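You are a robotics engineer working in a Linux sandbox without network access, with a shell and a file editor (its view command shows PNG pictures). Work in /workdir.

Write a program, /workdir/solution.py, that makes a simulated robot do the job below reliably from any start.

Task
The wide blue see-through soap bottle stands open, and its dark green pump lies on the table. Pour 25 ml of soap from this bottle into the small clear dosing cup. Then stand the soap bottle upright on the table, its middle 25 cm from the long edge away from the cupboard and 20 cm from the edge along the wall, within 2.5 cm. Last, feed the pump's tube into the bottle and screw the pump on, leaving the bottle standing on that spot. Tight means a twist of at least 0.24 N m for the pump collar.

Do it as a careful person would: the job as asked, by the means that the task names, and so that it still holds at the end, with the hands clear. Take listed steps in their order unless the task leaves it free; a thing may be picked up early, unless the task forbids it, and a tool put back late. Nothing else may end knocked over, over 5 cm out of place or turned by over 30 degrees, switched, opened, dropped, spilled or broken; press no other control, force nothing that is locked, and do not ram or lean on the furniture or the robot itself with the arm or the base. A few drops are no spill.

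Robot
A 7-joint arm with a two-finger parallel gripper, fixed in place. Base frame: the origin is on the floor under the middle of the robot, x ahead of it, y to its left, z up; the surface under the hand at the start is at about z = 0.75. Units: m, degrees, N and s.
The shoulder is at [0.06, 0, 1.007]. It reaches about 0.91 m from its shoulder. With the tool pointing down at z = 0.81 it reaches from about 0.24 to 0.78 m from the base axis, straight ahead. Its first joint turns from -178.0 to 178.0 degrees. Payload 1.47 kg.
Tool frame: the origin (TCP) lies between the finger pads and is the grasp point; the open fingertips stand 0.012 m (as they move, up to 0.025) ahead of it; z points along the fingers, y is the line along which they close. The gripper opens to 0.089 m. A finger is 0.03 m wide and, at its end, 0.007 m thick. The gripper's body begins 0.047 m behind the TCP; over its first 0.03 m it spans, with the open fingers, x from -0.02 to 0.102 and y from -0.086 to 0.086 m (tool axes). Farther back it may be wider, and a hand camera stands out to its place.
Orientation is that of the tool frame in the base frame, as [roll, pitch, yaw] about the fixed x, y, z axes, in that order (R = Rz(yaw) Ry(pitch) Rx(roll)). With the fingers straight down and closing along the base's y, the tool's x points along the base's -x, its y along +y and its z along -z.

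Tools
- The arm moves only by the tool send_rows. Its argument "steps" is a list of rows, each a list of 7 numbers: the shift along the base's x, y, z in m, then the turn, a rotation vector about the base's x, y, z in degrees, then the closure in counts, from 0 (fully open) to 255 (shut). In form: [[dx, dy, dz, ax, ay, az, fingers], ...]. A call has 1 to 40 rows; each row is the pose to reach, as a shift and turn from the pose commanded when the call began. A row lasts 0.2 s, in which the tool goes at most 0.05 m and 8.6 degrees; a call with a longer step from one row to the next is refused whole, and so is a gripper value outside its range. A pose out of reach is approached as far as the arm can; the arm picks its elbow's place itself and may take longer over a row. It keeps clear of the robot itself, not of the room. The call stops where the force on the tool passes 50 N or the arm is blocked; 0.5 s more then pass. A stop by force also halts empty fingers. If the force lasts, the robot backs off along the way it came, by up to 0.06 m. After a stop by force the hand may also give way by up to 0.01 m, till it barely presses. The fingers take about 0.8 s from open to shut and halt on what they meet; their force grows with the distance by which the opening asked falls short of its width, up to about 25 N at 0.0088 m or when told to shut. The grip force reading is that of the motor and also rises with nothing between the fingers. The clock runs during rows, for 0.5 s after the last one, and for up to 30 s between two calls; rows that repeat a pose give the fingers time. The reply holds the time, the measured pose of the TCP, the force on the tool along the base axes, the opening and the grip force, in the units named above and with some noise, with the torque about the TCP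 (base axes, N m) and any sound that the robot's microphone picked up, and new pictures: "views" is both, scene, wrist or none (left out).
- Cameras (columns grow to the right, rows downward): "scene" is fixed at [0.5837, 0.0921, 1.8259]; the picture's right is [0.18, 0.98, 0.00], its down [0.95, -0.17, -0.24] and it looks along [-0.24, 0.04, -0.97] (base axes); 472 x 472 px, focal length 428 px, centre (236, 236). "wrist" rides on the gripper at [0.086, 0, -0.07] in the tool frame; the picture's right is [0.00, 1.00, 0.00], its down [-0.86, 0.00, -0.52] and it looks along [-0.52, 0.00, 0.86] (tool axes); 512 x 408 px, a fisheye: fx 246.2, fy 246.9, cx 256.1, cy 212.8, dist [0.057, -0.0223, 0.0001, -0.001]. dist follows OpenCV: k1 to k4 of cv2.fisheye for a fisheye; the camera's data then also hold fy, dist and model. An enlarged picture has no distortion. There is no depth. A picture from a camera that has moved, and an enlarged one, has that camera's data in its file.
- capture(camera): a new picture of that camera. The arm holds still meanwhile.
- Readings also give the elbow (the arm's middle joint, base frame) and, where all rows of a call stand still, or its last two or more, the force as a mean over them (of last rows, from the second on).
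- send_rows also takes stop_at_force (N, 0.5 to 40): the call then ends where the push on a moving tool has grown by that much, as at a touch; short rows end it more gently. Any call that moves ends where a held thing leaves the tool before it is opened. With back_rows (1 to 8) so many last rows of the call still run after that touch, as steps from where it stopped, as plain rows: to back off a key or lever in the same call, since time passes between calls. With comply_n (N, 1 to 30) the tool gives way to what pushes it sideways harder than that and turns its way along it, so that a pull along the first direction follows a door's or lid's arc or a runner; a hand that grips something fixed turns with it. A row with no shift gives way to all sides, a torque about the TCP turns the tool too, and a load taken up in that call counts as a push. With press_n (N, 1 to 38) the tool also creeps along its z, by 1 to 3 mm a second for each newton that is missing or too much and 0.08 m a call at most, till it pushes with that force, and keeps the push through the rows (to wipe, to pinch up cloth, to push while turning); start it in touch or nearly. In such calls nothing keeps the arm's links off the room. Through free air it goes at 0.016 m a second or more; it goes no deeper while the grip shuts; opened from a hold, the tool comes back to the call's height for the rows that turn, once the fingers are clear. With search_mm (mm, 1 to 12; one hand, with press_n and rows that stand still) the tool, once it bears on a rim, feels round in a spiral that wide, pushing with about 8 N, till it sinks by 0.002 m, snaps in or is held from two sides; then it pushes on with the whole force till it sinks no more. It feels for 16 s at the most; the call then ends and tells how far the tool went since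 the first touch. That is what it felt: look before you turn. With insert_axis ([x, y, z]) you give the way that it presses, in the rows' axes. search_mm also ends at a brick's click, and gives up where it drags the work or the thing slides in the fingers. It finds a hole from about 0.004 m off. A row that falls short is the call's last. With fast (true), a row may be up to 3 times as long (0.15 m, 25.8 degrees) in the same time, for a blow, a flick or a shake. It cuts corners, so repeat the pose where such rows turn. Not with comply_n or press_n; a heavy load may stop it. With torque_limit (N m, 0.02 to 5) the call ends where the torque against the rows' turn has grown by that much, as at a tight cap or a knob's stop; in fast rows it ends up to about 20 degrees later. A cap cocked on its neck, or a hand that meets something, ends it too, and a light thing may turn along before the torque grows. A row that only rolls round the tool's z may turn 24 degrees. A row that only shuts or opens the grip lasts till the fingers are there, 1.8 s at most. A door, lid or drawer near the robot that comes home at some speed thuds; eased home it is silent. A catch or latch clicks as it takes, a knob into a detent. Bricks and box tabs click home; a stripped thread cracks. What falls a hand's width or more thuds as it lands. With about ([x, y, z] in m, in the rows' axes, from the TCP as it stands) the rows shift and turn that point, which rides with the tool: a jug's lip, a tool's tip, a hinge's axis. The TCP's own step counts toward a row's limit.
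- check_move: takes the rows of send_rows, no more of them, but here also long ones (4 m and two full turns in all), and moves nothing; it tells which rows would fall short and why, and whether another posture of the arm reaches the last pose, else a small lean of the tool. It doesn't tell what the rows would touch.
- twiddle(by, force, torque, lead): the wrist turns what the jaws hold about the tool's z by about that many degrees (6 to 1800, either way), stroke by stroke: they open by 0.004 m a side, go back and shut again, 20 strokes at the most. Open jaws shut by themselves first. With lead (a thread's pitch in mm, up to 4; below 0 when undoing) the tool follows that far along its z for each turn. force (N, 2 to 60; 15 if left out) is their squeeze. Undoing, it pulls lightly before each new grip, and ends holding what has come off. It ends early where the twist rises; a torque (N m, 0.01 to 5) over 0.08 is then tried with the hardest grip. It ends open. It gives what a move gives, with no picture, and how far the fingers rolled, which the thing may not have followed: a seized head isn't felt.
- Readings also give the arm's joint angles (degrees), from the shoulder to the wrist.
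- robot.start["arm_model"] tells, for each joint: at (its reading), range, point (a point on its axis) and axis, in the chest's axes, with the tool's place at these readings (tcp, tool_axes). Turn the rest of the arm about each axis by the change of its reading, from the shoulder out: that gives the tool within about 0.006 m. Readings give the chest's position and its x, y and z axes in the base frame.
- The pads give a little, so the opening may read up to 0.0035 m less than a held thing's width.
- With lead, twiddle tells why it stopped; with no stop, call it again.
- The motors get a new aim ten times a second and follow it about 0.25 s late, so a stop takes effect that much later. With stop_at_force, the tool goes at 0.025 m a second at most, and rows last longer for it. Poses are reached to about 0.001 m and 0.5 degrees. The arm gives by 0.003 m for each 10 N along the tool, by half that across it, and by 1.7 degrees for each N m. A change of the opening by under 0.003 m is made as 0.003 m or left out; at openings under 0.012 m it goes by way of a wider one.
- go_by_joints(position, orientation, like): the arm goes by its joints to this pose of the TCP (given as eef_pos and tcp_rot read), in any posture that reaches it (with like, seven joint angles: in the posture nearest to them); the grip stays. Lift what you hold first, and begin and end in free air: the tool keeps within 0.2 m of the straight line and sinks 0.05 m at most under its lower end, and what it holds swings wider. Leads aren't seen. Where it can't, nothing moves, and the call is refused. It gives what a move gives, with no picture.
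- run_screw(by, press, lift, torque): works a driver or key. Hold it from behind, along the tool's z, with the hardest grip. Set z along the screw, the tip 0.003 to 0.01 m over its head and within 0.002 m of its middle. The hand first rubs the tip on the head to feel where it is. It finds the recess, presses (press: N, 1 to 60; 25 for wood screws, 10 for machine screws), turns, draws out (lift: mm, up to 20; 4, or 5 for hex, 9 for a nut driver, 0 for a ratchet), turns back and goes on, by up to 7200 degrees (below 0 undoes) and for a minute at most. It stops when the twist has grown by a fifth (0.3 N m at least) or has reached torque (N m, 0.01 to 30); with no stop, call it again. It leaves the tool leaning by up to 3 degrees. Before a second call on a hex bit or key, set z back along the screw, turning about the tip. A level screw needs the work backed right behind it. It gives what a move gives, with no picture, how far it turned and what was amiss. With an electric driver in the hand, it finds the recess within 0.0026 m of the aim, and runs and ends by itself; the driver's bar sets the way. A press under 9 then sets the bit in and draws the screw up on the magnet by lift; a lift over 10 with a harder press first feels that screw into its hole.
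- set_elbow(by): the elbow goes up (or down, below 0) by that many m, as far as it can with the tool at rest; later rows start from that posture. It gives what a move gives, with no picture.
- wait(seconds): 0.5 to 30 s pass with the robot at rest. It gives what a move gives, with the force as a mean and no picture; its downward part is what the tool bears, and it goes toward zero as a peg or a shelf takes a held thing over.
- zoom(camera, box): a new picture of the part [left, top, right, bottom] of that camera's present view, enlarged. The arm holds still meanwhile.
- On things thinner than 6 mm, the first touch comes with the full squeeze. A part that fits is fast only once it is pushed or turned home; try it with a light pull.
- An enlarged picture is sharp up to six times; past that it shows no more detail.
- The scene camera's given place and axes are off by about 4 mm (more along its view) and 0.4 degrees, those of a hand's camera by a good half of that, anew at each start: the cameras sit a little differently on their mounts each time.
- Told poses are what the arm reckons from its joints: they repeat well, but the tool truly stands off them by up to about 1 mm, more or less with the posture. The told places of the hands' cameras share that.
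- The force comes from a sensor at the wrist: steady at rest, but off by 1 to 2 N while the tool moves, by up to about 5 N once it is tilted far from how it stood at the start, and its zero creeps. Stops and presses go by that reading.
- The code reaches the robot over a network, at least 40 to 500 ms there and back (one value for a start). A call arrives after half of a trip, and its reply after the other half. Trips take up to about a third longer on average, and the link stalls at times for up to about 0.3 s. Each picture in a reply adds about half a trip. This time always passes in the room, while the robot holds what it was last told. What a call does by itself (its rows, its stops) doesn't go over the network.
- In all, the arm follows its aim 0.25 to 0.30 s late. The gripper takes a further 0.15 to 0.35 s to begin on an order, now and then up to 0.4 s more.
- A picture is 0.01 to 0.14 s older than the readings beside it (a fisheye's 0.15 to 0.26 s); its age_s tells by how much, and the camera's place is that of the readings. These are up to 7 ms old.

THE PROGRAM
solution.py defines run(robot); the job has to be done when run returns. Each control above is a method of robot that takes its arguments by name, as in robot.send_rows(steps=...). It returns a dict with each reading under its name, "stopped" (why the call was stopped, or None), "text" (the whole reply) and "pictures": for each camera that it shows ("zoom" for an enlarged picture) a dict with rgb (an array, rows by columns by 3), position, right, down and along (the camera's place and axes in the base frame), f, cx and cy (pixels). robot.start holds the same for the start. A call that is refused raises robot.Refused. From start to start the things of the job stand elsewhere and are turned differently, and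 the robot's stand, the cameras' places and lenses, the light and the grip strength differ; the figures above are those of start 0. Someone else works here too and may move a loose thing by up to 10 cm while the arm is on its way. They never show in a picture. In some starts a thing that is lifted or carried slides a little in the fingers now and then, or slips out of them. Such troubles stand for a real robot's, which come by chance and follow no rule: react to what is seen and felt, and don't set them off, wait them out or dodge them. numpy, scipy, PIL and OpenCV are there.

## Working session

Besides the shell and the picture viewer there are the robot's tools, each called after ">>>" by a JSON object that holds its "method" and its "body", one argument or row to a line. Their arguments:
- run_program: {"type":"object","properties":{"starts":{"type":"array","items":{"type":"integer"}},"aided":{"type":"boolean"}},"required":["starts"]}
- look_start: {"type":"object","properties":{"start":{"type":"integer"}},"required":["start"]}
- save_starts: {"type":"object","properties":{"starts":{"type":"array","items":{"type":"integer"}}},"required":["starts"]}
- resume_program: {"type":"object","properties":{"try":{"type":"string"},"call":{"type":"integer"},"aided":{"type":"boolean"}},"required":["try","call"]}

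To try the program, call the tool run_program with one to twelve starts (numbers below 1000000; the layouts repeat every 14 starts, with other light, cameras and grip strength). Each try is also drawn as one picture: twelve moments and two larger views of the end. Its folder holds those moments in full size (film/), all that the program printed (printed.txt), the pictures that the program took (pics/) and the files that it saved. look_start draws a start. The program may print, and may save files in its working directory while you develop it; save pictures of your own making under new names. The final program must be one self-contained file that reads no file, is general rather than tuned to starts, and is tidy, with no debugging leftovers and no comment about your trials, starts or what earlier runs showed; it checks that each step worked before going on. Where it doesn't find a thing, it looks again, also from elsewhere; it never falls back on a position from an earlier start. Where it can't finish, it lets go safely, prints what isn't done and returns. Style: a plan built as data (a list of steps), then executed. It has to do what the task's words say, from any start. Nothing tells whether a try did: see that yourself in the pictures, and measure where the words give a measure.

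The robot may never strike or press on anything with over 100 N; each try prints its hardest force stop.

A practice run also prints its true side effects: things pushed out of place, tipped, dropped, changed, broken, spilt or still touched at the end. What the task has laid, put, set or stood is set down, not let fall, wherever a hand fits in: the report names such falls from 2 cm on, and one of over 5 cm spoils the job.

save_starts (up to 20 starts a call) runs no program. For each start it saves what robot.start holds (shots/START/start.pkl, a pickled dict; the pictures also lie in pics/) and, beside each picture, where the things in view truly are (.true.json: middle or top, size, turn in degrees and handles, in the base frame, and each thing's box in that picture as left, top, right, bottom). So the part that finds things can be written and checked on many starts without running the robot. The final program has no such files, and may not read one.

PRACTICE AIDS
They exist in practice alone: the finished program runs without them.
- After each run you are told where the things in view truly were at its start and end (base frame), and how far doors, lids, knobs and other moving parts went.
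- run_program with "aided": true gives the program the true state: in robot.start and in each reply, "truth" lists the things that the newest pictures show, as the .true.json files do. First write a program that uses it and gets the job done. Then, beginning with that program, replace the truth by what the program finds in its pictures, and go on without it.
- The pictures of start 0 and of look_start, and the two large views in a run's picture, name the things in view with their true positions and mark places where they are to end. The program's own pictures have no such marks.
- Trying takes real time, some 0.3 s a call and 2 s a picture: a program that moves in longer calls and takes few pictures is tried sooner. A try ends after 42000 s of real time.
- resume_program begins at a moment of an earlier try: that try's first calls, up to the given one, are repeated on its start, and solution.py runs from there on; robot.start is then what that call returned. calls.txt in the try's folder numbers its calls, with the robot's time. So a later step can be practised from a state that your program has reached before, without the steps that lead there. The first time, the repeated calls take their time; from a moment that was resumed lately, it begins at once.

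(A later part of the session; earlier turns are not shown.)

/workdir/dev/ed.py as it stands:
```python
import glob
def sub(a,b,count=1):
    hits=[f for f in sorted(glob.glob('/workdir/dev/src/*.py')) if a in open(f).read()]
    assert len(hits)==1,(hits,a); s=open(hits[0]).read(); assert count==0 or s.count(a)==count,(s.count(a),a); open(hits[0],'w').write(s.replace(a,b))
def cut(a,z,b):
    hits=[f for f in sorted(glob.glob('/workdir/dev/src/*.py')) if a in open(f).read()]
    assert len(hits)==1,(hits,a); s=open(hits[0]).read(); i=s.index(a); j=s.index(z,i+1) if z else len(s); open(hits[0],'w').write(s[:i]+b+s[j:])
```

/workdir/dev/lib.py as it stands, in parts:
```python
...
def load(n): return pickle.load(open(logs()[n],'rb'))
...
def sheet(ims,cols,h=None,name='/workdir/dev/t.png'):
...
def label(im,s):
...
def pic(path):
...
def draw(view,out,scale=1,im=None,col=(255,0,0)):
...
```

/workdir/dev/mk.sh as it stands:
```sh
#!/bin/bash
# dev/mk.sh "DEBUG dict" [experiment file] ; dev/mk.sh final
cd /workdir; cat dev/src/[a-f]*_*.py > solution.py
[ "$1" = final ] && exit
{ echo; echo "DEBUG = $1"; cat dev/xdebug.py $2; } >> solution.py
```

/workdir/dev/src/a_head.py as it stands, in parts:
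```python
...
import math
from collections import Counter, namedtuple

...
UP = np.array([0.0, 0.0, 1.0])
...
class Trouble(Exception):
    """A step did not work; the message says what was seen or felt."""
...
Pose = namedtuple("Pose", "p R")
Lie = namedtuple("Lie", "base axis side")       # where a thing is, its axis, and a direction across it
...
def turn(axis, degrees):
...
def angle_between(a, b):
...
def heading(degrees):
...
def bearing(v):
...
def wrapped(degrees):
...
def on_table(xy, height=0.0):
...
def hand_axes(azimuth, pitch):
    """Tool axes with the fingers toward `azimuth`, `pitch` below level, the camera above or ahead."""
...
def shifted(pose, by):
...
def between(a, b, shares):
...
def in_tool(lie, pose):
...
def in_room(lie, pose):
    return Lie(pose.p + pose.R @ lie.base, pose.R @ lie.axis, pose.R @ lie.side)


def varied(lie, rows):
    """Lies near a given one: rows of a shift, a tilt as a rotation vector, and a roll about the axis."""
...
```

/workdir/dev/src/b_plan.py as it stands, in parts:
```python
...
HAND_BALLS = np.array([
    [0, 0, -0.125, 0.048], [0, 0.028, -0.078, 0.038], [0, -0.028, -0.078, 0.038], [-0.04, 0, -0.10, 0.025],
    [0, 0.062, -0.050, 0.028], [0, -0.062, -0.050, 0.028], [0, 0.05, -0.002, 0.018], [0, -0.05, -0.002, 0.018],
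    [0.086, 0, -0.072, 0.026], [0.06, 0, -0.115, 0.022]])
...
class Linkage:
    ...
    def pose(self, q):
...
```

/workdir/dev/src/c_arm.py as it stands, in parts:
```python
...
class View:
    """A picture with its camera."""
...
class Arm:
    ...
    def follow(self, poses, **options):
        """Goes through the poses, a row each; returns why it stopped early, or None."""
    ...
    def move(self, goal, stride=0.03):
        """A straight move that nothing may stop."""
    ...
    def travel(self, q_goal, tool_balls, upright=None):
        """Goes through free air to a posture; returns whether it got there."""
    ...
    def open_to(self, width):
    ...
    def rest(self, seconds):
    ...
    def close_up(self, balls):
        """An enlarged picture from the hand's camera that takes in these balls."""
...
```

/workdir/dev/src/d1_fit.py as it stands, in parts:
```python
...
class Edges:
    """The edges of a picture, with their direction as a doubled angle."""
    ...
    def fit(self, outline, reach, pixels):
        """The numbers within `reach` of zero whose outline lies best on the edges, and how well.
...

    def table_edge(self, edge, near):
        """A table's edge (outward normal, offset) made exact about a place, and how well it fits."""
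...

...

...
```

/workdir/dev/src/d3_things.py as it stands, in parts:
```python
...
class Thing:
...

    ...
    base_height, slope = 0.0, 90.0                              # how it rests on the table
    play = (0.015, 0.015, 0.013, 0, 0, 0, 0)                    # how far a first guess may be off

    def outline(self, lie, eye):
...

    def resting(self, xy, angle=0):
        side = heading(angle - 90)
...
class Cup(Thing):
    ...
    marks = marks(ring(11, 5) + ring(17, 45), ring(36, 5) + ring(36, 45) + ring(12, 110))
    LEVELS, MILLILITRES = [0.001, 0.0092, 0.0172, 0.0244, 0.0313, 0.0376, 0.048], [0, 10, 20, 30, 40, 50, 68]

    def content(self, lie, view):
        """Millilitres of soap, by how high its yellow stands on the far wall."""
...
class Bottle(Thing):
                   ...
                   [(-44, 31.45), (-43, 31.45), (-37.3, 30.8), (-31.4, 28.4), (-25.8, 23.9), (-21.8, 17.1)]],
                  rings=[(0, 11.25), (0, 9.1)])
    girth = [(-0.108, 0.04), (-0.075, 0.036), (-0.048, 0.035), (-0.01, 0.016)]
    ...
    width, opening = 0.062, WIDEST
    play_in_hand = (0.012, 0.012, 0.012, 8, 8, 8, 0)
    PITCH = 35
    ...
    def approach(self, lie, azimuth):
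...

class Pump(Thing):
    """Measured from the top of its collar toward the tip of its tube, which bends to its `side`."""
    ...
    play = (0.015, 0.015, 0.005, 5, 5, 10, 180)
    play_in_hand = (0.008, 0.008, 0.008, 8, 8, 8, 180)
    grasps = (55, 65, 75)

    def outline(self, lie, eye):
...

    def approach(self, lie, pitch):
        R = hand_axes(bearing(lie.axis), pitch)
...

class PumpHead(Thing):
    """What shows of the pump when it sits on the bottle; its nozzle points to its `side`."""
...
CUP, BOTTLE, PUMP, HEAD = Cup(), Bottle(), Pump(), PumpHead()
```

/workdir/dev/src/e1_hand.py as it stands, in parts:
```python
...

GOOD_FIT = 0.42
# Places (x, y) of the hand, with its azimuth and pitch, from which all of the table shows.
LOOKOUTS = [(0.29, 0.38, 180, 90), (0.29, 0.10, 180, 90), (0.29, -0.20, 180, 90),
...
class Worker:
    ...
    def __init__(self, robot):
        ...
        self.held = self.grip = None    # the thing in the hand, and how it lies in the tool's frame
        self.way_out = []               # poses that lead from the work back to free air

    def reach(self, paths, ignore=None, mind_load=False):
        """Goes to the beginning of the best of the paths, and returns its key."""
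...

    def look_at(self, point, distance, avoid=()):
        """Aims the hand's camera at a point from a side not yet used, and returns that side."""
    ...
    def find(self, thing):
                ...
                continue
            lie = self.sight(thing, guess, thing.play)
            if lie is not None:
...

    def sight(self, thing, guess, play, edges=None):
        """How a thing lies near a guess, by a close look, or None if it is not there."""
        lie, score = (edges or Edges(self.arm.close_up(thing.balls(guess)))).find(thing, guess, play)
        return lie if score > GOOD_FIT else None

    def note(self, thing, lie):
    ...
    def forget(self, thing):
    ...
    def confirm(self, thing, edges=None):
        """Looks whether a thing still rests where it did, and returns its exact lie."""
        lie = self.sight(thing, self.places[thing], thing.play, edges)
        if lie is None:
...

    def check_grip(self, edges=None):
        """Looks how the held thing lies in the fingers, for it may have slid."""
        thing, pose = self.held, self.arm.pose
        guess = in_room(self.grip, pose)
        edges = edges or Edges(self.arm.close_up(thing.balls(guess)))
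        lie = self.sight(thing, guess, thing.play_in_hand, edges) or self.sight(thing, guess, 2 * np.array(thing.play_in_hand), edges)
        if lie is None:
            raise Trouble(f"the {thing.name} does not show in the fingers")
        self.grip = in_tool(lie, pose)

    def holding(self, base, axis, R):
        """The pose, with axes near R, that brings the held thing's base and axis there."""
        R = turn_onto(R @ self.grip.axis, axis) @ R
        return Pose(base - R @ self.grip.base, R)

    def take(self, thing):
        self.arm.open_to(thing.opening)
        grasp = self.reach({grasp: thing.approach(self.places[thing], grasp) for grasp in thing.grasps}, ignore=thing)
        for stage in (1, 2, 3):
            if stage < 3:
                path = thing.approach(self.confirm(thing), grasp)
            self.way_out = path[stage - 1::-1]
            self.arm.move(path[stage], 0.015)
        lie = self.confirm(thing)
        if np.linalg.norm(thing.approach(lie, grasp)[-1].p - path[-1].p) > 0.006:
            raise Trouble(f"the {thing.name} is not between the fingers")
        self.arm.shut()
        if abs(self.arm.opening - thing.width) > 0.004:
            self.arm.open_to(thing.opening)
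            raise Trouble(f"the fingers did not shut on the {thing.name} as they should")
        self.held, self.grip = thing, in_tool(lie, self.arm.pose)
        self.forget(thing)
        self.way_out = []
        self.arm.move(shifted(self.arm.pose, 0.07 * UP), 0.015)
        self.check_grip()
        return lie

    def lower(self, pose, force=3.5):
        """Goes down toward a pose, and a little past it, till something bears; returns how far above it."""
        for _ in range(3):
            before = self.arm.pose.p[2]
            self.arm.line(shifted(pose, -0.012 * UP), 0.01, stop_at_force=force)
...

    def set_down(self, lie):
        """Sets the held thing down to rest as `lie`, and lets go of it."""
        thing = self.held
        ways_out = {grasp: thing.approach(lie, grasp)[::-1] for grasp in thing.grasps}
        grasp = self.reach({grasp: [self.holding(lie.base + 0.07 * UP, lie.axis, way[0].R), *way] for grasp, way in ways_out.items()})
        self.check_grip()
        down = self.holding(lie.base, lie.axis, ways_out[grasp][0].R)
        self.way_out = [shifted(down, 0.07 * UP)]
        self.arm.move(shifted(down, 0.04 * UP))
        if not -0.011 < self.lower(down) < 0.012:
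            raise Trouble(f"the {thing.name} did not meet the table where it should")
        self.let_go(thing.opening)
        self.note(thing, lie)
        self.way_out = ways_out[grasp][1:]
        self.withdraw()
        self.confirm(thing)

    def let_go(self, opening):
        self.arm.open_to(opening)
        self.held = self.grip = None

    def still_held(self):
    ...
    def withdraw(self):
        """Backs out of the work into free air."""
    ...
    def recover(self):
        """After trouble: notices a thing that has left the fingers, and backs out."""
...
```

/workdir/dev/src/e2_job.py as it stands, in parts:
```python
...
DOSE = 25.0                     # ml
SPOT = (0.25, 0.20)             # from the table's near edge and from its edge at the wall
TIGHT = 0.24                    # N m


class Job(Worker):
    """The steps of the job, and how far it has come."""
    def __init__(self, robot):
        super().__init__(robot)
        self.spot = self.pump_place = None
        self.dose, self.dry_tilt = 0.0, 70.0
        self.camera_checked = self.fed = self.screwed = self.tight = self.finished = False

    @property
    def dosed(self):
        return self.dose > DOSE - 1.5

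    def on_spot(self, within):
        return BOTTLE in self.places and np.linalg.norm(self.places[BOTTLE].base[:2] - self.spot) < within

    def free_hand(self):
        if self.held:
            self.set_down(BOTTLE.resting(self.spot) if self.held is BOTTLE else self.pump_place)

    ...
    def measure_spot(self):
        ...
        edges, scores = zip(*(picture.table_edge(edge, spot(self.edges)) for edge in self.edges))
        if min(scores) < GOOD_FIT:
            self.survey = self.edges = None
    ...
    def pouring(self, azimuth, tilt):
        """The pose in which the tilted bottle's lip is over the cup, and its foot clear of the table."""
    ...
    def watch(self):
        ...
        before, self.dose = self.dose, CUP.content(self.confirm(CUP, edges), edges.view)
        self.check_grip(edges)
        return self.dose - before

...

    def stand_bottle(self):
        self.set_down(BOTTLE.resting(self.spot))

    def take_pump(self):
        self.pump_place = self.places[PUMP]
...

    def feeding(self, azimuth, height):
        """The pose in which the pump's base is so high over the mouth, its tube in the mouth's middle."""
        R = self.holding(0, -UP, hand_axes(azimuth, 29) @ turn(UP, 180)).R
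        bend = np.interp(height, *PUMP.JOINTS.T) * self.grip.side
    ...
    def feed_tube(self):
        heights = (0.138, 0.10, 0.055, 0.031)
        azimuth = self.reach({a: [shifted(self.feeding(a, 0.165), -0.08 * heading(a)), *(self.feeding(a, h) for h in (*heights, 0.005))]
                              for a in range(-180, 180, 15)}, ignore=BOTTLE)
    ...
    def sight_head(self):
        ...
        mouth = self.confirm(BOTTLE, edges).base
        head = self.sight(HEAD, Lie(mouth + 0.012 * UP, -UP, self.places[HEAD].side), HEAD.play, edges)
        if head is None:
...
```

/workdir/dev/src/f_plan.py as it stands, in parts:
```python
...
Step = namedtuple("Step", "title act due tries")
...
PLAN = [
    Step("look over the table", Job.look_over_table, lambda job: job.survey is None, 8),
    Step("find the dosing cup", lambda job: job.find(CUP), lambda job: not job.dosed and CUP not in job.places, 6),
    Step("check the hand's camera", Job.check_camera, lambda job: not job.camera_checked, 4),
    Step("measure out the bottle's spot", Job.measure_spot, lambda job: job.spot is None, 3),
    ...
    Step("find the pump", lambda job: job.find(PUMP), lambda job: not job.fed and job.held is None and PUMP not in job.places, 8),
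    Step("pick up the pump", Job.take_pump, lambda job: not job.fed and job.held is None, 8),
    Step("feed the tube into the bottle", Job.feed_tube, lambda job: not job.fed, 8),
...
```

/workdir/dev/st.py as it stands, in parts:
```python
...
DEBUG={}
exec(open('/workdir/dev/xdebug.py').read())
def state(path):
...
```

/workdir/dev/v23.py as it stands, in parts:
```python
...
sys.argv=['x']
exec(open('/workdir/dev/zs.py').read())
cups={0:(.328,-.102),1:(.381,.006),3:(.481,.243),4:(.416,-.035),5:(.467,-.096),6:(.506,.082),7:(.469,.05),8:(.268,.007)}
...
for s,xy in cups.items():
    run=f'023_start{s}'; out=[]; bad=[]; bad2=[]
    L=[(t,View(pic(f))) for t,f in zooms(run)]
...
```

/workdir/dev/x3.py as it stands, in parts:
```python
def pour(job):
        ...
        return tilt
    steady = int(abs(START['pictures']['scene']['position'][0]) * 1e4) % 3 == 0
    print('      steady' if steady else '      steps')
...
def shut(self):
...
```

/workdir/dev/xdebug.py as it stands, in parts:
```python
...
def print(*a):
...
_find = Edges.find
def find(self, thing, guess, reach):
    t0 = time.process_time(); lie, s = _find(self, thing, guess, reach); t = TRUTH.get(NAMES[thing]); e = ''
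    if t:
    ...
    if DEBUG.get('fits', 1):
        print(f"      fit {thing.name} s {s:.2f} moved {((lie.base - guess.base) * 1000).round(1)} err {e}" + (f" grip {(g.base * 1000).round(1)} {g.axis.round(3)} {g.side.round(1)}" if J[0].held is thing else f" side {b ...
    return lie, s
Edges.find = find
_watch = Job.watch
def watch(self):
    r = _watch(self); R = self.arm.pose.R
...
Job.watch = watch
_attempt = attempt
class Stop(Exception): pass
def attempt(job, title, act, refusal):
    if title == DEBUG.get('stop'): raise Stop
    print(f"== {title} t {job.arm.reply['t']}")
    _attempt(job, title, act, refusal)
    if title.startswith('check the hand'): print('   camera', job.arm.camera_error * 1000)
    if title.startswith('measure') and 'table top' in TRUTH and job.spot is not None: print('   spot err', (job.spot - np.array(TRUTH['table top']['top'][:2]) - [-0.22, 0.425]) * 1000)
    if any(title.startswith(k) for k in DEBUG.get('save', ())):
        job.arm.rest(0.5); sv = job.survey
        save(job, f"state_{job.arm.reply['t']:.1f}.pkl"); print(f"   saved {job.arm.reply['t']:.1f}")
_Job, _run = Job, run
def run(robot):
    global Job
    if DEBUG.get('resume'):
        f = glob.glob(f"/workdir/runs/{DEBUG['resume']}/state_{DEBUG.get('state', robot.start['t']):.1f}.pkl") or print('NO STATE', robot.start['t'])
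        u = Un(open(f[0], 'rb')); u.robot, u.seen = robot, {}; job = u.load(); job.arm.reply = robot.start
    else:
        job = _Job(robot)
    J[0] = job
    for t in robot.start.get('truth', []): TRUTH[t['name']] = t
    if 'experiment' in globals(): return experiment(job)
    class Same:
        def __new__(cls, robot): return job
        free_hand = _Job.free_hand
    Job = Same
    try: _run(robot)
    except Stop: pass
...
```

View /workdir/dev/t.png

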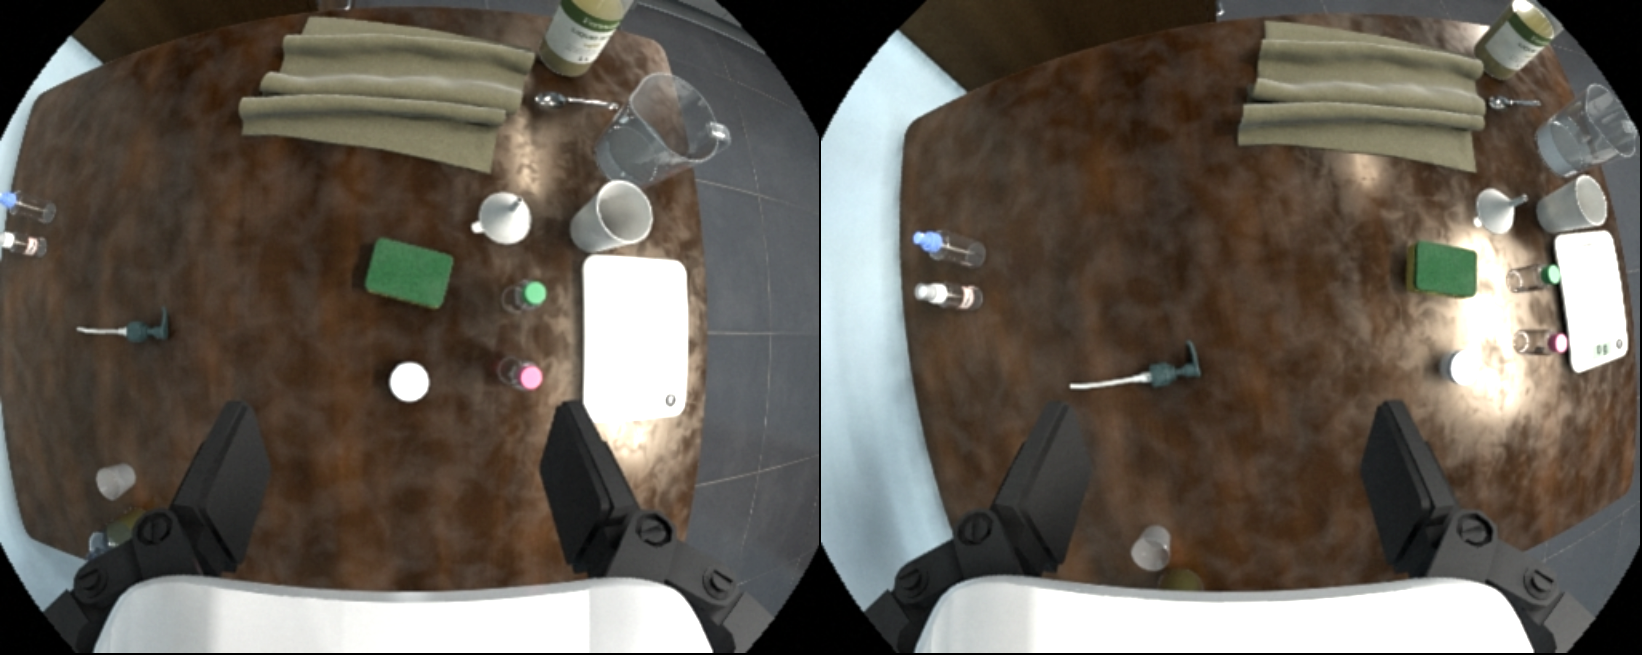

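```bash
cd /workdir; ls shots | tr '\n' ' '; cat > dev/p1.py <<'EOF'
exec(open('/workdir/dev/ed.py').read())
sub("""    return Lie(pose.p + pose.R @ lie.base, pose.R @ lie.axis, pose.R @ lie.side)""","""    return Lie(pose.p + lie.base @ pose.R.T, lie.axis @ pose.R.T, lie.side @ pose.R.T)""")
cut("    def find(self, thing, guess, reach):","    def table_edge",'''    def find(self, thing, guess, reach, frame=Pose(np.zeros(3), np.eye(3))):
        """How a thing lies within `reach` (as for `varied`, in the frame's axes) of a guess, and how well that fits."""
        eye, local = self.view.position, in_tool(guess, frame)
        pixels = self.view.focal[0] * max(reach[:3]) / np.linalg.norm(guess.base - eye)
        change, score = self.fit(lambda rows: thing.outline(in_room(varied(local, rows), frame), eye), reach, pixels)
        return in_room(varied(local, change), frame), score

''')
EOF
python3 dev/p1.py
cat > dev/v24.py <<'EOF'
import sys
sys.argv=['x']
exec(open('/workdir/dev/zs.py').read())
def mount(s):
    st=pickle.load(open(f'/workdir/shots/{s}/start.pkl','rb')); v=View(st['pictures']['wrist'])
    R=Rotation.from_euler('xyz',st['tcp_rot'],degrees=True).as_matrix()
    return Pose((v.position-st['eef_pos'])@R,v.axes@R)
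nominal=in_tool(BOTTLE.resting((0,0)),BOTTLE.approach(BOTTLE.resting((0,0)),0)[-1])
rng=np.random.default_rng(0)
for s,ts in ((8,(108.1,125.8,131.7,169.9)),(5,(117.5,124.3,177.7,180.9)),(1,(125.7,)),(4,(170.5,)),(0,(172,))):
    m=mount(s)
    for t in ts:
        t,f=zoom_at(f'023_start{s}',t); v=View(pic(f)); R=v.axes.T@m.R; pose=Pose(v.position-R@m.p,R); e=Edges(v)
        out=f"{s} {t}"
        for play in ((0.012,0.005,0.012,2,8,2,0),(0.035,0.005,0.035,2,25,2,0)):
            t0=time.time(); b,sc=e.find(BOTTLE,in_room(nominal,pose),play,pose); g=in_tool(b,pose)
            out+=f" | s {sc:.2f} along {(g.base-nominal.base)@nominal.axis*1000:.1f} d {((g.base-nominal.base)*1000).round(1)} ang {np.degrees(np.arctan2(g.axis[0],g.axis[2])-np.arctan2(nominal.axis[0],nominal.axis[2])):.1f} y {np.degrees(g.axis[1]):.1f} {time.time()-t0:.1f}s"
        print(out)
EOF
python3 dev/v24.py
```

```text
0 1 10 11 12 13 2 3 4 5 6 7 8 9 8 108.1 | s 0.33 along 10.0 d [  4.7  -0.3 -10.7] ang -7.4 y -1.8 0.9s | s 0.70 along -33.5 d [-25.1   1.1  22.4] ang 0.4 y 0.2 0.9s
8 125.8 | s 0.34 along -8.7 d [-7.3  3.6  4.6] ang -7.3 y -2.7 0.8s | s 0.59 along -42.4 d [-33.1   0.2  26.6] ang -0.2 y -1.1 0.9s
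8 131.7 | s 0.32 along 0.4 d [-3.  -2.2 -4.9] ang -3.9 y -2.6 0.8s | s 0.64 along -39.0 d [-31.1   1.6  23.5] ang 5.9 y 0.6 0.9s
8 170.4 | s 0.39 along 0.3 d [-3.6 -1.6 -5.6] ang -2.2 y -2.0 0.9s | s 0.67 along -37.7 d [-31.    1.1  21.5] ang 7.6 y 0.3 0.9s
5 117.5 | s 0.71 along -3.7 d [-1. -1.  5.] ang 0.7 y -0.7 0.8s | s 0.71 along -3.7 d [-1.  -1.1  5. ] ang 0.7 y -0.7 1.0s
5 124.3 | s 0.69 along -2.8 d [-0.3 -1.   4.5] ang -0.2 y -0.5 0.8s | s 0.67 along -3.8 d [-0.9 -1.2  5.3] ang 0.9 y -0.9 0.9s
5 177.6 | s 0.66 along -4.1 d [-1.2 -1.5  5.4] ang 0.5 y -0.8 0.9s | s 0.62 along -4.7 d [-1.3 -1.9  6.3] ang -0.5 y -1.0 0.9s
5 180.8 | s 0.65 along -5.7 d [-1.3 -1.9  8.1] ang -3.4 y -1.2 0.8s | s 0.73 along -9.3 d [-1.8 -0.4 13.7] ang -9.7 y -0.3 0.9s
1 125.6 | s 0.66 along -6.7 d [-3.7  0.3  6.4] ang 0.1 y -0.5 0.8s | s 0.66 along -6.7 d [-3.7  0.3  6.4] ang 0.0 y -0.5 0.9s
4 170.8 | s 0.53 along -2.3 d [-2.9 -2.1 -0.2] ang 1.0 y -0.1 0.9s | s 0.55 along -1.7 d [-1.9 -2.3  0.2] ang -0.3 y -0.5 0.9s
0 172.3 | s 0.72 along 0.7 d [-2.8  0.7 -5.1] ang 4.6 y -0.2 0.8s | s 0.72 along 0.6 d [-2.8  0.7 -5.1] ang 4.6 y -0.1 0.9s
```

```bash
cd /workdir; cat > dev/v25.py <<'EOF'
exec(open('/workdir/dev/v24.py').read().split("rng=")[0])
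ims=[]
for s,ts in ((5,(177.7,180.9)),(8,(108.1,170.4)),(4,(170.8,)),(0,(172,))):
    m=mount(s)
    for t in ts:
        t,f=zoom_at(f'023_start{s}',t); v=View(pic(f)); R=v.axes.T@m.R; pose=Pose(v.position-R@m.p,R); e=Edges(v)
        b,sc=e.find(BOTTLE,in_room(nominal,pose),(0.035,0.005,0.035,2,25,2,0),pose)
        S=3; im=draw(v,BOTTLE.outline(b,v.position),S); raw=cv2.resize(v.rgb,None,fx=S,fy=S,interpolation=cv2.INTER_CUBIC)
        c=v.pixels(b.base-0.03*b.axis)*S; r=int(v.focal[0]*0.038/np.linalg.norm(b.base-0.03*b.axis-v.position)*S)
        ims.append([label(cv2.getRectSubPix(np.clip(x*1.3,0,255).astype(np.uint8),(2*r,2*r),tuple(c)),f'{s} {t} {sc:.2f}') for x in (raw,im)])
sheet([i[0] for i in ims]+[i[1] for i in ims],6,320)
EOF
python3 dev/v25.py
```

```text
(no output)
```

View /workdir/dev/t.png

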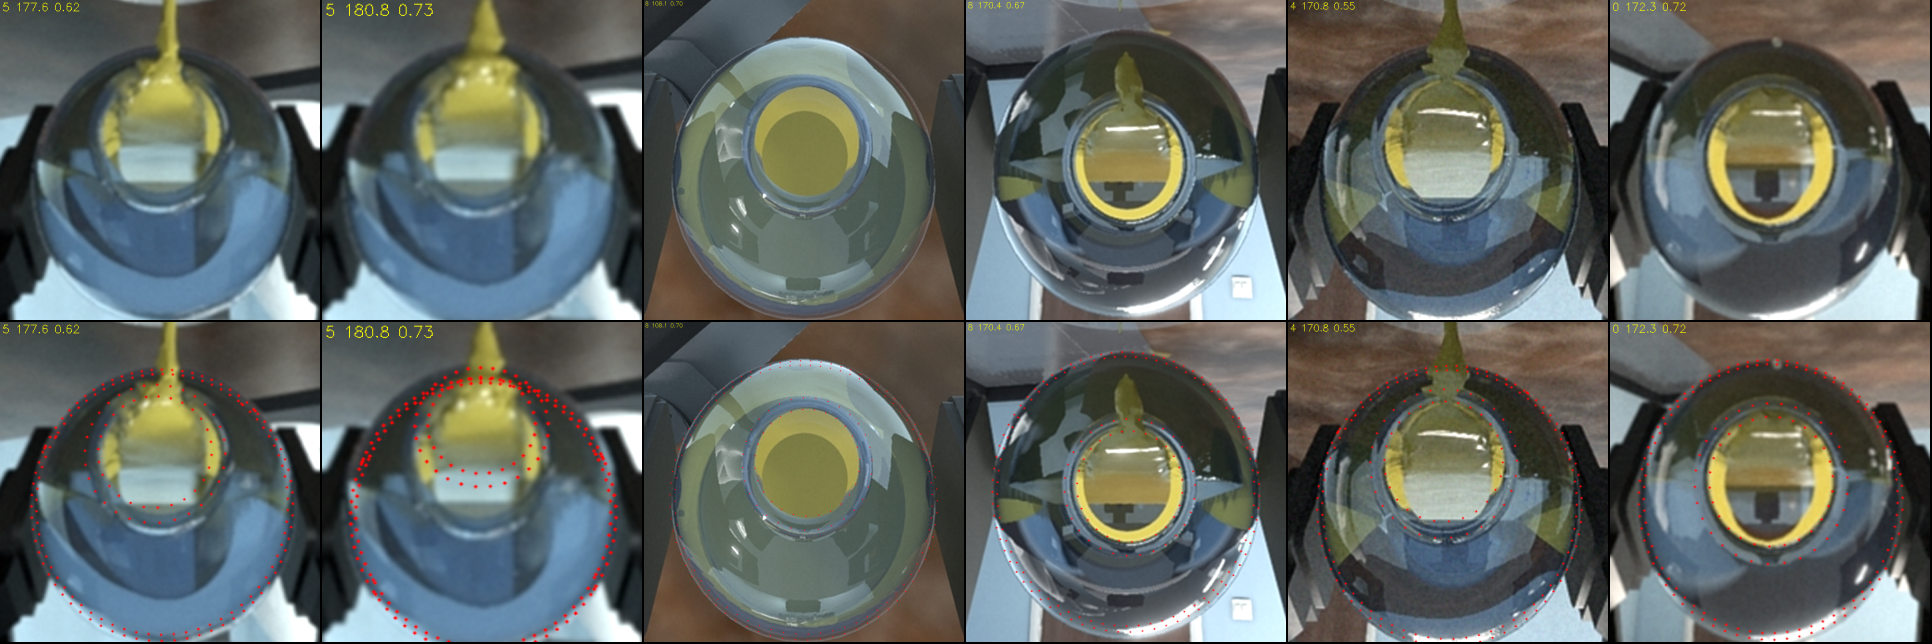

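```bash
cd /workdir; cat > dev/p2.py <<'EOF'
exec(open('/workdir/dev/ed.py').read())
# ---- things
sub('''    play = (0.015, 0.015, 0.013, 0, 0, 0, 0)                    # how far a first guess may be off
''','''    play = (0.015, 0.015, 0.004, 0, 0, 0, 0)                    # how far a guess of its place may be off
    good_fit = 0.38
''')
sub('''    LEVELS, MILLILITRES =''','''    play, good_fit = (0.015, 0.015, 0.013, 0, 0, 0, 0), 0.32
    LEVELS, MILLILITRES =''')
sub("rings=[(0, 11.25), (0, 9.1)])","rings=[(0, 11.25), (0, 9.1)] * 2)")
cut("    play_in_hand = (0.012, 0.012, 0.012, 8, 8, 8, 0)","class Pump(",'''    play_in_hand, loose_at = (0.035, 0.004, 0.035, 2, 25, 2, 0), (0.018, 20)
    PITCH = 35
    grasps = dict.fromkeys(range(-180, 180, 15), 0)             # azimuth: handicap

    def grasp(self, lie, azimuth):
        R = hand_axes(azimuth, self.PITCH)
        return Pose(lie.base - 0.056 * UP - 0.004 * R[:, 2], R)

    def way_in(self, grasp):
        back = -heading(bearing(grasp.R[:, 2]))
        return [shifted(grasp, by) for by in (0.085 * back + 0.09 * UP, 0.085 * back + 0.02 * UP, 0.04 * back, 0)]


''')
sub('''    play_in_hand = (0.008, 0.008, 0.008, 8, 8, 8, 180)
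    grasps = (55, 65, 75)
''','''    play_in_hand, loose_at = (0.014, 0.004, 0.014, 4, 20, 4, 180), (0.01, 20)
    grasps = {45: 0, 55: 3, 75: 12, 95: 12, 115: 12}            # pitch: handicap
''')
cut("    def approach(self, lie, pitch):","class PumpHead",'''    def grasp(self, lie, pitch):
        return Pose(on_table(lie.base + 0.004 * lie.axis, 0.0295), hand_axes(bearing(lie.axis), pitch))

    def way_in(self, grasp):
        return [shifted(grasp, -back * grasp.R[:, 2]) for back in (0.14, 0.05, 0.02, 0)]


''')
sub('''    def resting(self, xy, angle=0):''','''    def is_loose(self, grip):
        """Whether it lies in the fingers so far from how it should that it has to be taken anew."""
        lie = self.resting((0, 0))
        best = in_tool(lie, self.grasp(lie, min(self.grasps, key=self.grasps.get)))
        return np.linalg.norm(grip.base - best.base) > self.loose_at[0] or angle_between(grip.axis, best.axis) > self.loose_at[1]

    def resting(self, xy, angle=0):''')
# ---- worker
sub("GOOD_FIT = 0.42\n","")
sub('''        self.way_out = []               # poses that lead from the work back to free air
''','''        self.first_places = {}          # thing: how it rested when it was first picked up
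        self.way_out = []               # poses that lead from the work back to free air
        self.side, self.shunned = 0, [] # the side last worked from, and those from which this step has failed
''')
cut("    def reach(self, paths,","    def look_at",'''    def reach(self, paths, ignore=None, mind_load=False, handicaps=None):
        """Goes to the beginning of the best of the paths, {angle: poses}, and returns its angle."""
        def cost(choice):
            failures = sum(abs(wrapped(choice.key - side)) < 50 for side in self.shunned)
            return choice.cost + 3 * failures + (handicaps[choice.key] if handicaps else 0)

        balls = np.vstack([HAND_BALLS, self.held.balls(self.grip)]) if self.held else HAND_BALLS
        upright = (self.grip.axis, max(45, self.tilt + 2)) if self.held is BOTTLE else None
        choices = self.arm.planner.choices(paths, self.arm.q, balls if mind_load else HAND_BALLS, ignore)
        for choice in sorted(choices, key=cost)[:8]:
            if self.arm.travel(choice.q, balls, upright):
                self.side = choice.key
                return choice.key
        raise Trouble("the arm finds no free way there")

''')
sub('''    def reach(self, paths,''','''    @property
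    def tilt(self):
        return angle_between(self.arm.pose.R @ self.grip.axis, UP)

    @property
    def loose(self):
        return self.held is not None and self.held.is_loose(self.grip)

    def reach(self, paths,''')
sub('''    def sight(self, thing, guess, play, edges=None):
        """How a thing lies near a guess, by a close look, or None if it is not there."""
        lie, score = (edges or Edges(self.arm.close_up(thing.balls(guess)))).find(thing, guess, play)
        return lie if score > GOOD_FIT else None
''','''    def sight(self, thing, guess, edges=None):
        """How a thing lies near a guess, by a close look, or None if it is not there."""
        edges = edges or Edges(self.arm.close_up(thing.balls(guess)))
        lie, score = edges.find(thing, guess, *((thing.play_in_hand, self.arm.pose) if thing is self.held else (thing.play,)))
        return lie if score > thing.good_fit else None
''')
sub("self.sight(thing, guess, thing.play)","self.sight(thing, guess)")
sub("self.sight(thing, self.places[thing], thing.play, edges)","self.sight(thing, self.places[thing], edges)")
sub("self.places[HEAD].side), HEAD.play, edges)","self.places[HEAD].side), edges)")
cut("    def check_grip(","    def holding(",'''    def check_grip(self, edges=None):
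        """Looks how the held thing lies in the fingers, for it may have slid."""
        lie = self.sight(self.held, in_room(self.grip, self.arm.pose), edges)
        if lie is None or not self.still_held():
            raise Trouble(f"the {self.held.name} does not show in the fingers")
        self.grip = in_tool(lie, self.arm.pose)

    def check_firm_grip(self, edges=None):
        self.check_grip(edges)
        if self.loose:
            raise Trouble(f"the {self.held.name} has slid in the fingers")

''')
cut("    def take(self, thing):","    def lower(",'''    def take(self, thing):
        def path(angle):
            return thing.way_in(thing.grasp(self.places[thing], angle))

        self.arm.open_to(thing.opening)
        angle = self.reach({angle: path(angle) for angle in thing.grasps}, ignore=thing, handicaps=thing.grasps)
        for stage in (1, 2, 3):
            if stage < 3:
                self.confirm(thing)
            self.way_out = path(angle)[stage - 1::-1]
            self.arm.move(path(angle)[stage], 0.015)
        lie = self.confirm(thing)
        if np.linalg.norm(path(angle)[-1].p - self.arm.pose.p) > 0.007:
            raise Trouble(f"the {thing.name} is not between the fingers")
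        self.arm.shut()
        if abs(self.arm.opening - thing.width) > 0.004:
            self.arm.open_to(thing.opening)
            raise Trouble(f"the fingers did not shut on the {thing.name} as they should")
        self.held, self.grip = thing, in_tool(lie, self.arm.pose)
        self.first_places.setdefault(thing, thing.resting(lie.base, bearing(lie.axis)))
        self.forget(thing)
        self.way_out = []
        self.arm.move(shifted(self.arm.pose, 0.07 * UP), 0.015)
        self.check_grip()

''')
cut("    def set_down(self, lie):","    def let_go(",'''    def set_down(self, lie):
        """Sets the held thing down to rest as `lie`, and lets go of it."""
        def path(angle):
            down = self.holding(lie.base, lie.axis, thing.grasp(lie, angle).R)
            return [shifted(down, 0.07 * UP), *thing.way_in(down)[::-1]]

        thing = self.held
        angle = self.reach({angle: path(angle) for angle in thing.grasps})
        self.check_grip()
        above, down = path(angle)[:2]
        self.way_out = [above]
        self.arm.move(shifted(down, 0.045 * UP))
        if not -0.011 < self.lower(down) < 0.012:
            raise Trouble(f"the {thing.name} did not meet the table where it should")
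        self.let_go(thing.opening)
        self.note(thing, lie)
        self.way_out = thing.way_in(self.arm.pose)[-2::-1]
        self.withdraw()
        self.confirm(thing)

''')
# ---- job
sub("self.spot = self.pump_place = None","self.spot = None")
sub("BOTTLE.resting(self.spot) if self.held is BOTTLE else self.pump_place)","BOTTLE.resting(self.spot) if self.held is BOTTLE and self.dosed else self.first_places[self.held])")
sub("if min(scores) < GOOD_FIT:","if min(scores) < 0.4:")
cut("    def take_pump(self):","    def feeding",'')
cut("    def watch(self):","    def stand_bottle",'''    def read_cup(self, confirm=True):
        """Reads how much soap shows in the cup; returns the time of that reading."""
        view = self.arm.close_up(CUP.balls(self.places[CUP]))
        self.dose = CUP.content(self.confirm(CUP, Edges(view)) if confirm else self.places[CUP], view)
        return self.arm.reply["t"]

    def tip(self, azimuth, by, rows):
        """Tips the hand by just so much, and keeps the lip over the cup."""
        here, aim = self.arm.pose, self.pouring(azimuth, self.tilt + by)
        R = turn(heading(azimuth + 90), by) @ here.R
        stopped = self.arm.follow(between(here, Pose(aim.p + (aim.R - R) @ self.grip.base, R), np.arange(1, rows + 1) / rows))
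        if stopped:
            raise Trouble(f"the hand did not tip: {stopped}")

    def tip_till_soap_comes(self, azimuth):
        self.read_cup()
        before = self.dose
        while self.dose < before + 1:
            self.check_firm_grip()
            if self.tilt > 104:
                raise Trouble("no soap comes")
            self.tip(azimuth, *((1.3, 5) if before < 6 else (TRICKLE, 1)))
            self.arm.rest(0.5)
            self.read_cup()

    def trickle(self, azimuth):
        """Keeps a thin stream going till the soap in the cup and what will still follow make up the dose."""
        time, rate = self.read_cup(confirm=False), 0.0
        poured = self.dose
        while poured + AFTERFLOW + LAG * rate < DOSE - 1:
            self.tip(azimuth, TRICKLE, 1)
            before, then = self.dose, time
            time = self.read_cup(confirm=False)
            rate = (rate + (self.dose - before) / (time - then)) / 2
            poured = max(self.dose, poured + 1.5)       # the level shows late while the soap only drips

    def pour(self):
        azimuth = self.reach({a: [self.pouring(a, tilt) for tilt in (40, 55, 70, 85, 100)] for a in range(-180, 180, 15)},
                             ignore=CUP, mind_load=True)
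        for tilt in (55, 70, self.dry_tilt):
            self.confirm(CUP)
            self.check_firm_grip()
            self.way_out.insert(0, self.arm.pose)
            self.arm.move(self.pouring(azimuth, tilt), 0.015)
        self.tip_till_soap_comes(azimuth)
        self.dry_tilt = self.tilt - 4
        self.trickle(azimuth)
        self.tip(azimuth, -10, 3)
        self.arm.rest(3.0)
        self.arm.move(self.way_out.pop(0), 0.015)
        self.arm.rest(2.0)
        self.read_cup()
        if not self.dosed:
            raise Trouble(f"only {self.dose:.1f} ml are in the cup")

''')
sub('''TIGHT = 0.24                    # N m
''','''TIGHT = 0.24                    # N m
TRICKLE = 0.45                  # degrees from one look to the next while the soap runs
AFTERFLOW, LAG = 2.2, 1.4       # the ml, and the seconds' worth of its stream, that follow when the bottle is tipped back
''')
sub("self.dose, self.dry_tilt = 0.0, 70.0","self.dose, self.dry_tilt = 0.0, 77.0")
sub("return self.dose > DOSE - 1.5","return self.dose > DOSE - 2.5")
sub('''        self.check_grip(edges)
        self.confirm(BOTTLE, edges)''','''        self.check_firm_grip(edges)
        self.confirm(BOTTLE, edges)''')
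sub("shifted(self.feeding(a, 0.165), -0.08 * heading(a))","shifted(self.feeding(a, 0.15), -0.08 * heading(a))")
sub("hand_axes(azimuth, 29)","hand_axes(azimuth, 38)")
# ---- plan
sub('''    Step("look over the table",''','''    Step("set down what has slid in the fingers", Job.free_hand, lambda job: job.loose, 8),
    Step("look over the table",''')
sub('Job.take_pump,','lambda job: job.take(PUMP),')
cut("def attempt(",None,'''def attempt(job, title, act, refusal):
    """Does a step and backs out of it; returns whether it worked."""
    try:
        act(job)
        job.withdraw()
        return True
    except (Trouble, refusal) as trouble:
        print(f"{title}: {trouble}")
        job.recover()
        return False


def run(robot):
    job, tries, failed_sides = Job(robot), Counter(), defaultdict(list)
    while step := next((step for step in PLAN if step.due(job)), None):
        tries[step.title] += 1
        job.shunned = failed_sides[step.title]
        if tries[step.title] > step.tries:
            attempt(job, "let go", Job.free_hand, robot.Refused)
            print("Not done:", "; ".join(step.title for step in PLAN if step.due(job)))
            return
        if not attempt(job, step.title, step.act, robot.Refused):
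            job.shunned.append(job.side)
    print(f"Done, with {job.dose:.1f} ml in the cup.")
''')
sub("from collections import Counter, namedtuple","from collections import Counter, defaultdict, namedtuple")
s=open('/workdir/dev/xdebug.py').read()
s=s.replace("def find(self, thing, guess, reach):","def find(self, thing, guess, *reach):").replace("_find(self, thing, guess, reach)","_find(self, thing, guess, *reach)")
i=s.index("_watch = Job.watch"); j=s.index("_attempt = attempt")
s=s[:i]+'''_read = Job.read_cup
def read_cup(self, confirm=True):
    r = _read(self, confirm)
    print(f"      dose {self.dose:.1f} t {self.arm.reply['t']} tilt {self.tilt if self.held else 0:.1f}")
    return r
Job.read_cup = read_cup
if DEBUG.get('dry'):
    def dry(job):
        azimuth = job.reach({a: [job.pouring(a, tilt) for tilt in (40, 55, 70, 85, 100)] for a in range(-180, 180, 15)}, ignore=CUP, mind_load=True)
        job.confirm(CUP); job.check_firm_grip(); job.dose = 25
    PLAN[:] = [s._replace(act=dry) if s.title.startswith('pour') else s for s in PLAN]
'''+s[j:]
s=s.replace("    _attempt(job, title, act, refusal)\n","    ok = _attempt(job, title, act, refusal)\n").replace('''print(f"   saved {job.arm.reply['t']:.1f}")\n''','''print(f"   saved {job.arm.reply['t']:.1f}")\n    return ok\n''')
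s=s.replace('''grip {(g.base * 1000).round(1)} {g.axis.round(3)} {g.side.round(1)}"''','''grip {(g.base * 1000).round(1)} th {math.degrees(math.atan2(g.axis[0], g.axis[2])):.1f} y {g.axis[1] * 57:.1f} {g.side.round(1)}"''')
open('/workdir/dev/xdebug.py','w').write(s)
EOF
python3 dev/p2.py && dev/mk.sh "dict(dry=1, save=['feed','stand'], stop='screw the pump down')" && python3 -c "import solution" && python3 dev/v24.py | cut -d'|' -f1,3
```

```text
Traceback (most recent call last):
  File "/workdir/dev/v24.py", line 8, in <module>
    nominal=in_tool(BOTTLE.resting((0,0)),BOTTLE.approach(BOTTLE.resting((0,0)),0)[-1])
                                          ^^^^^^^^^^^^^^^
AttributeError: 'Bottle' object has no attribute 'approach'
```

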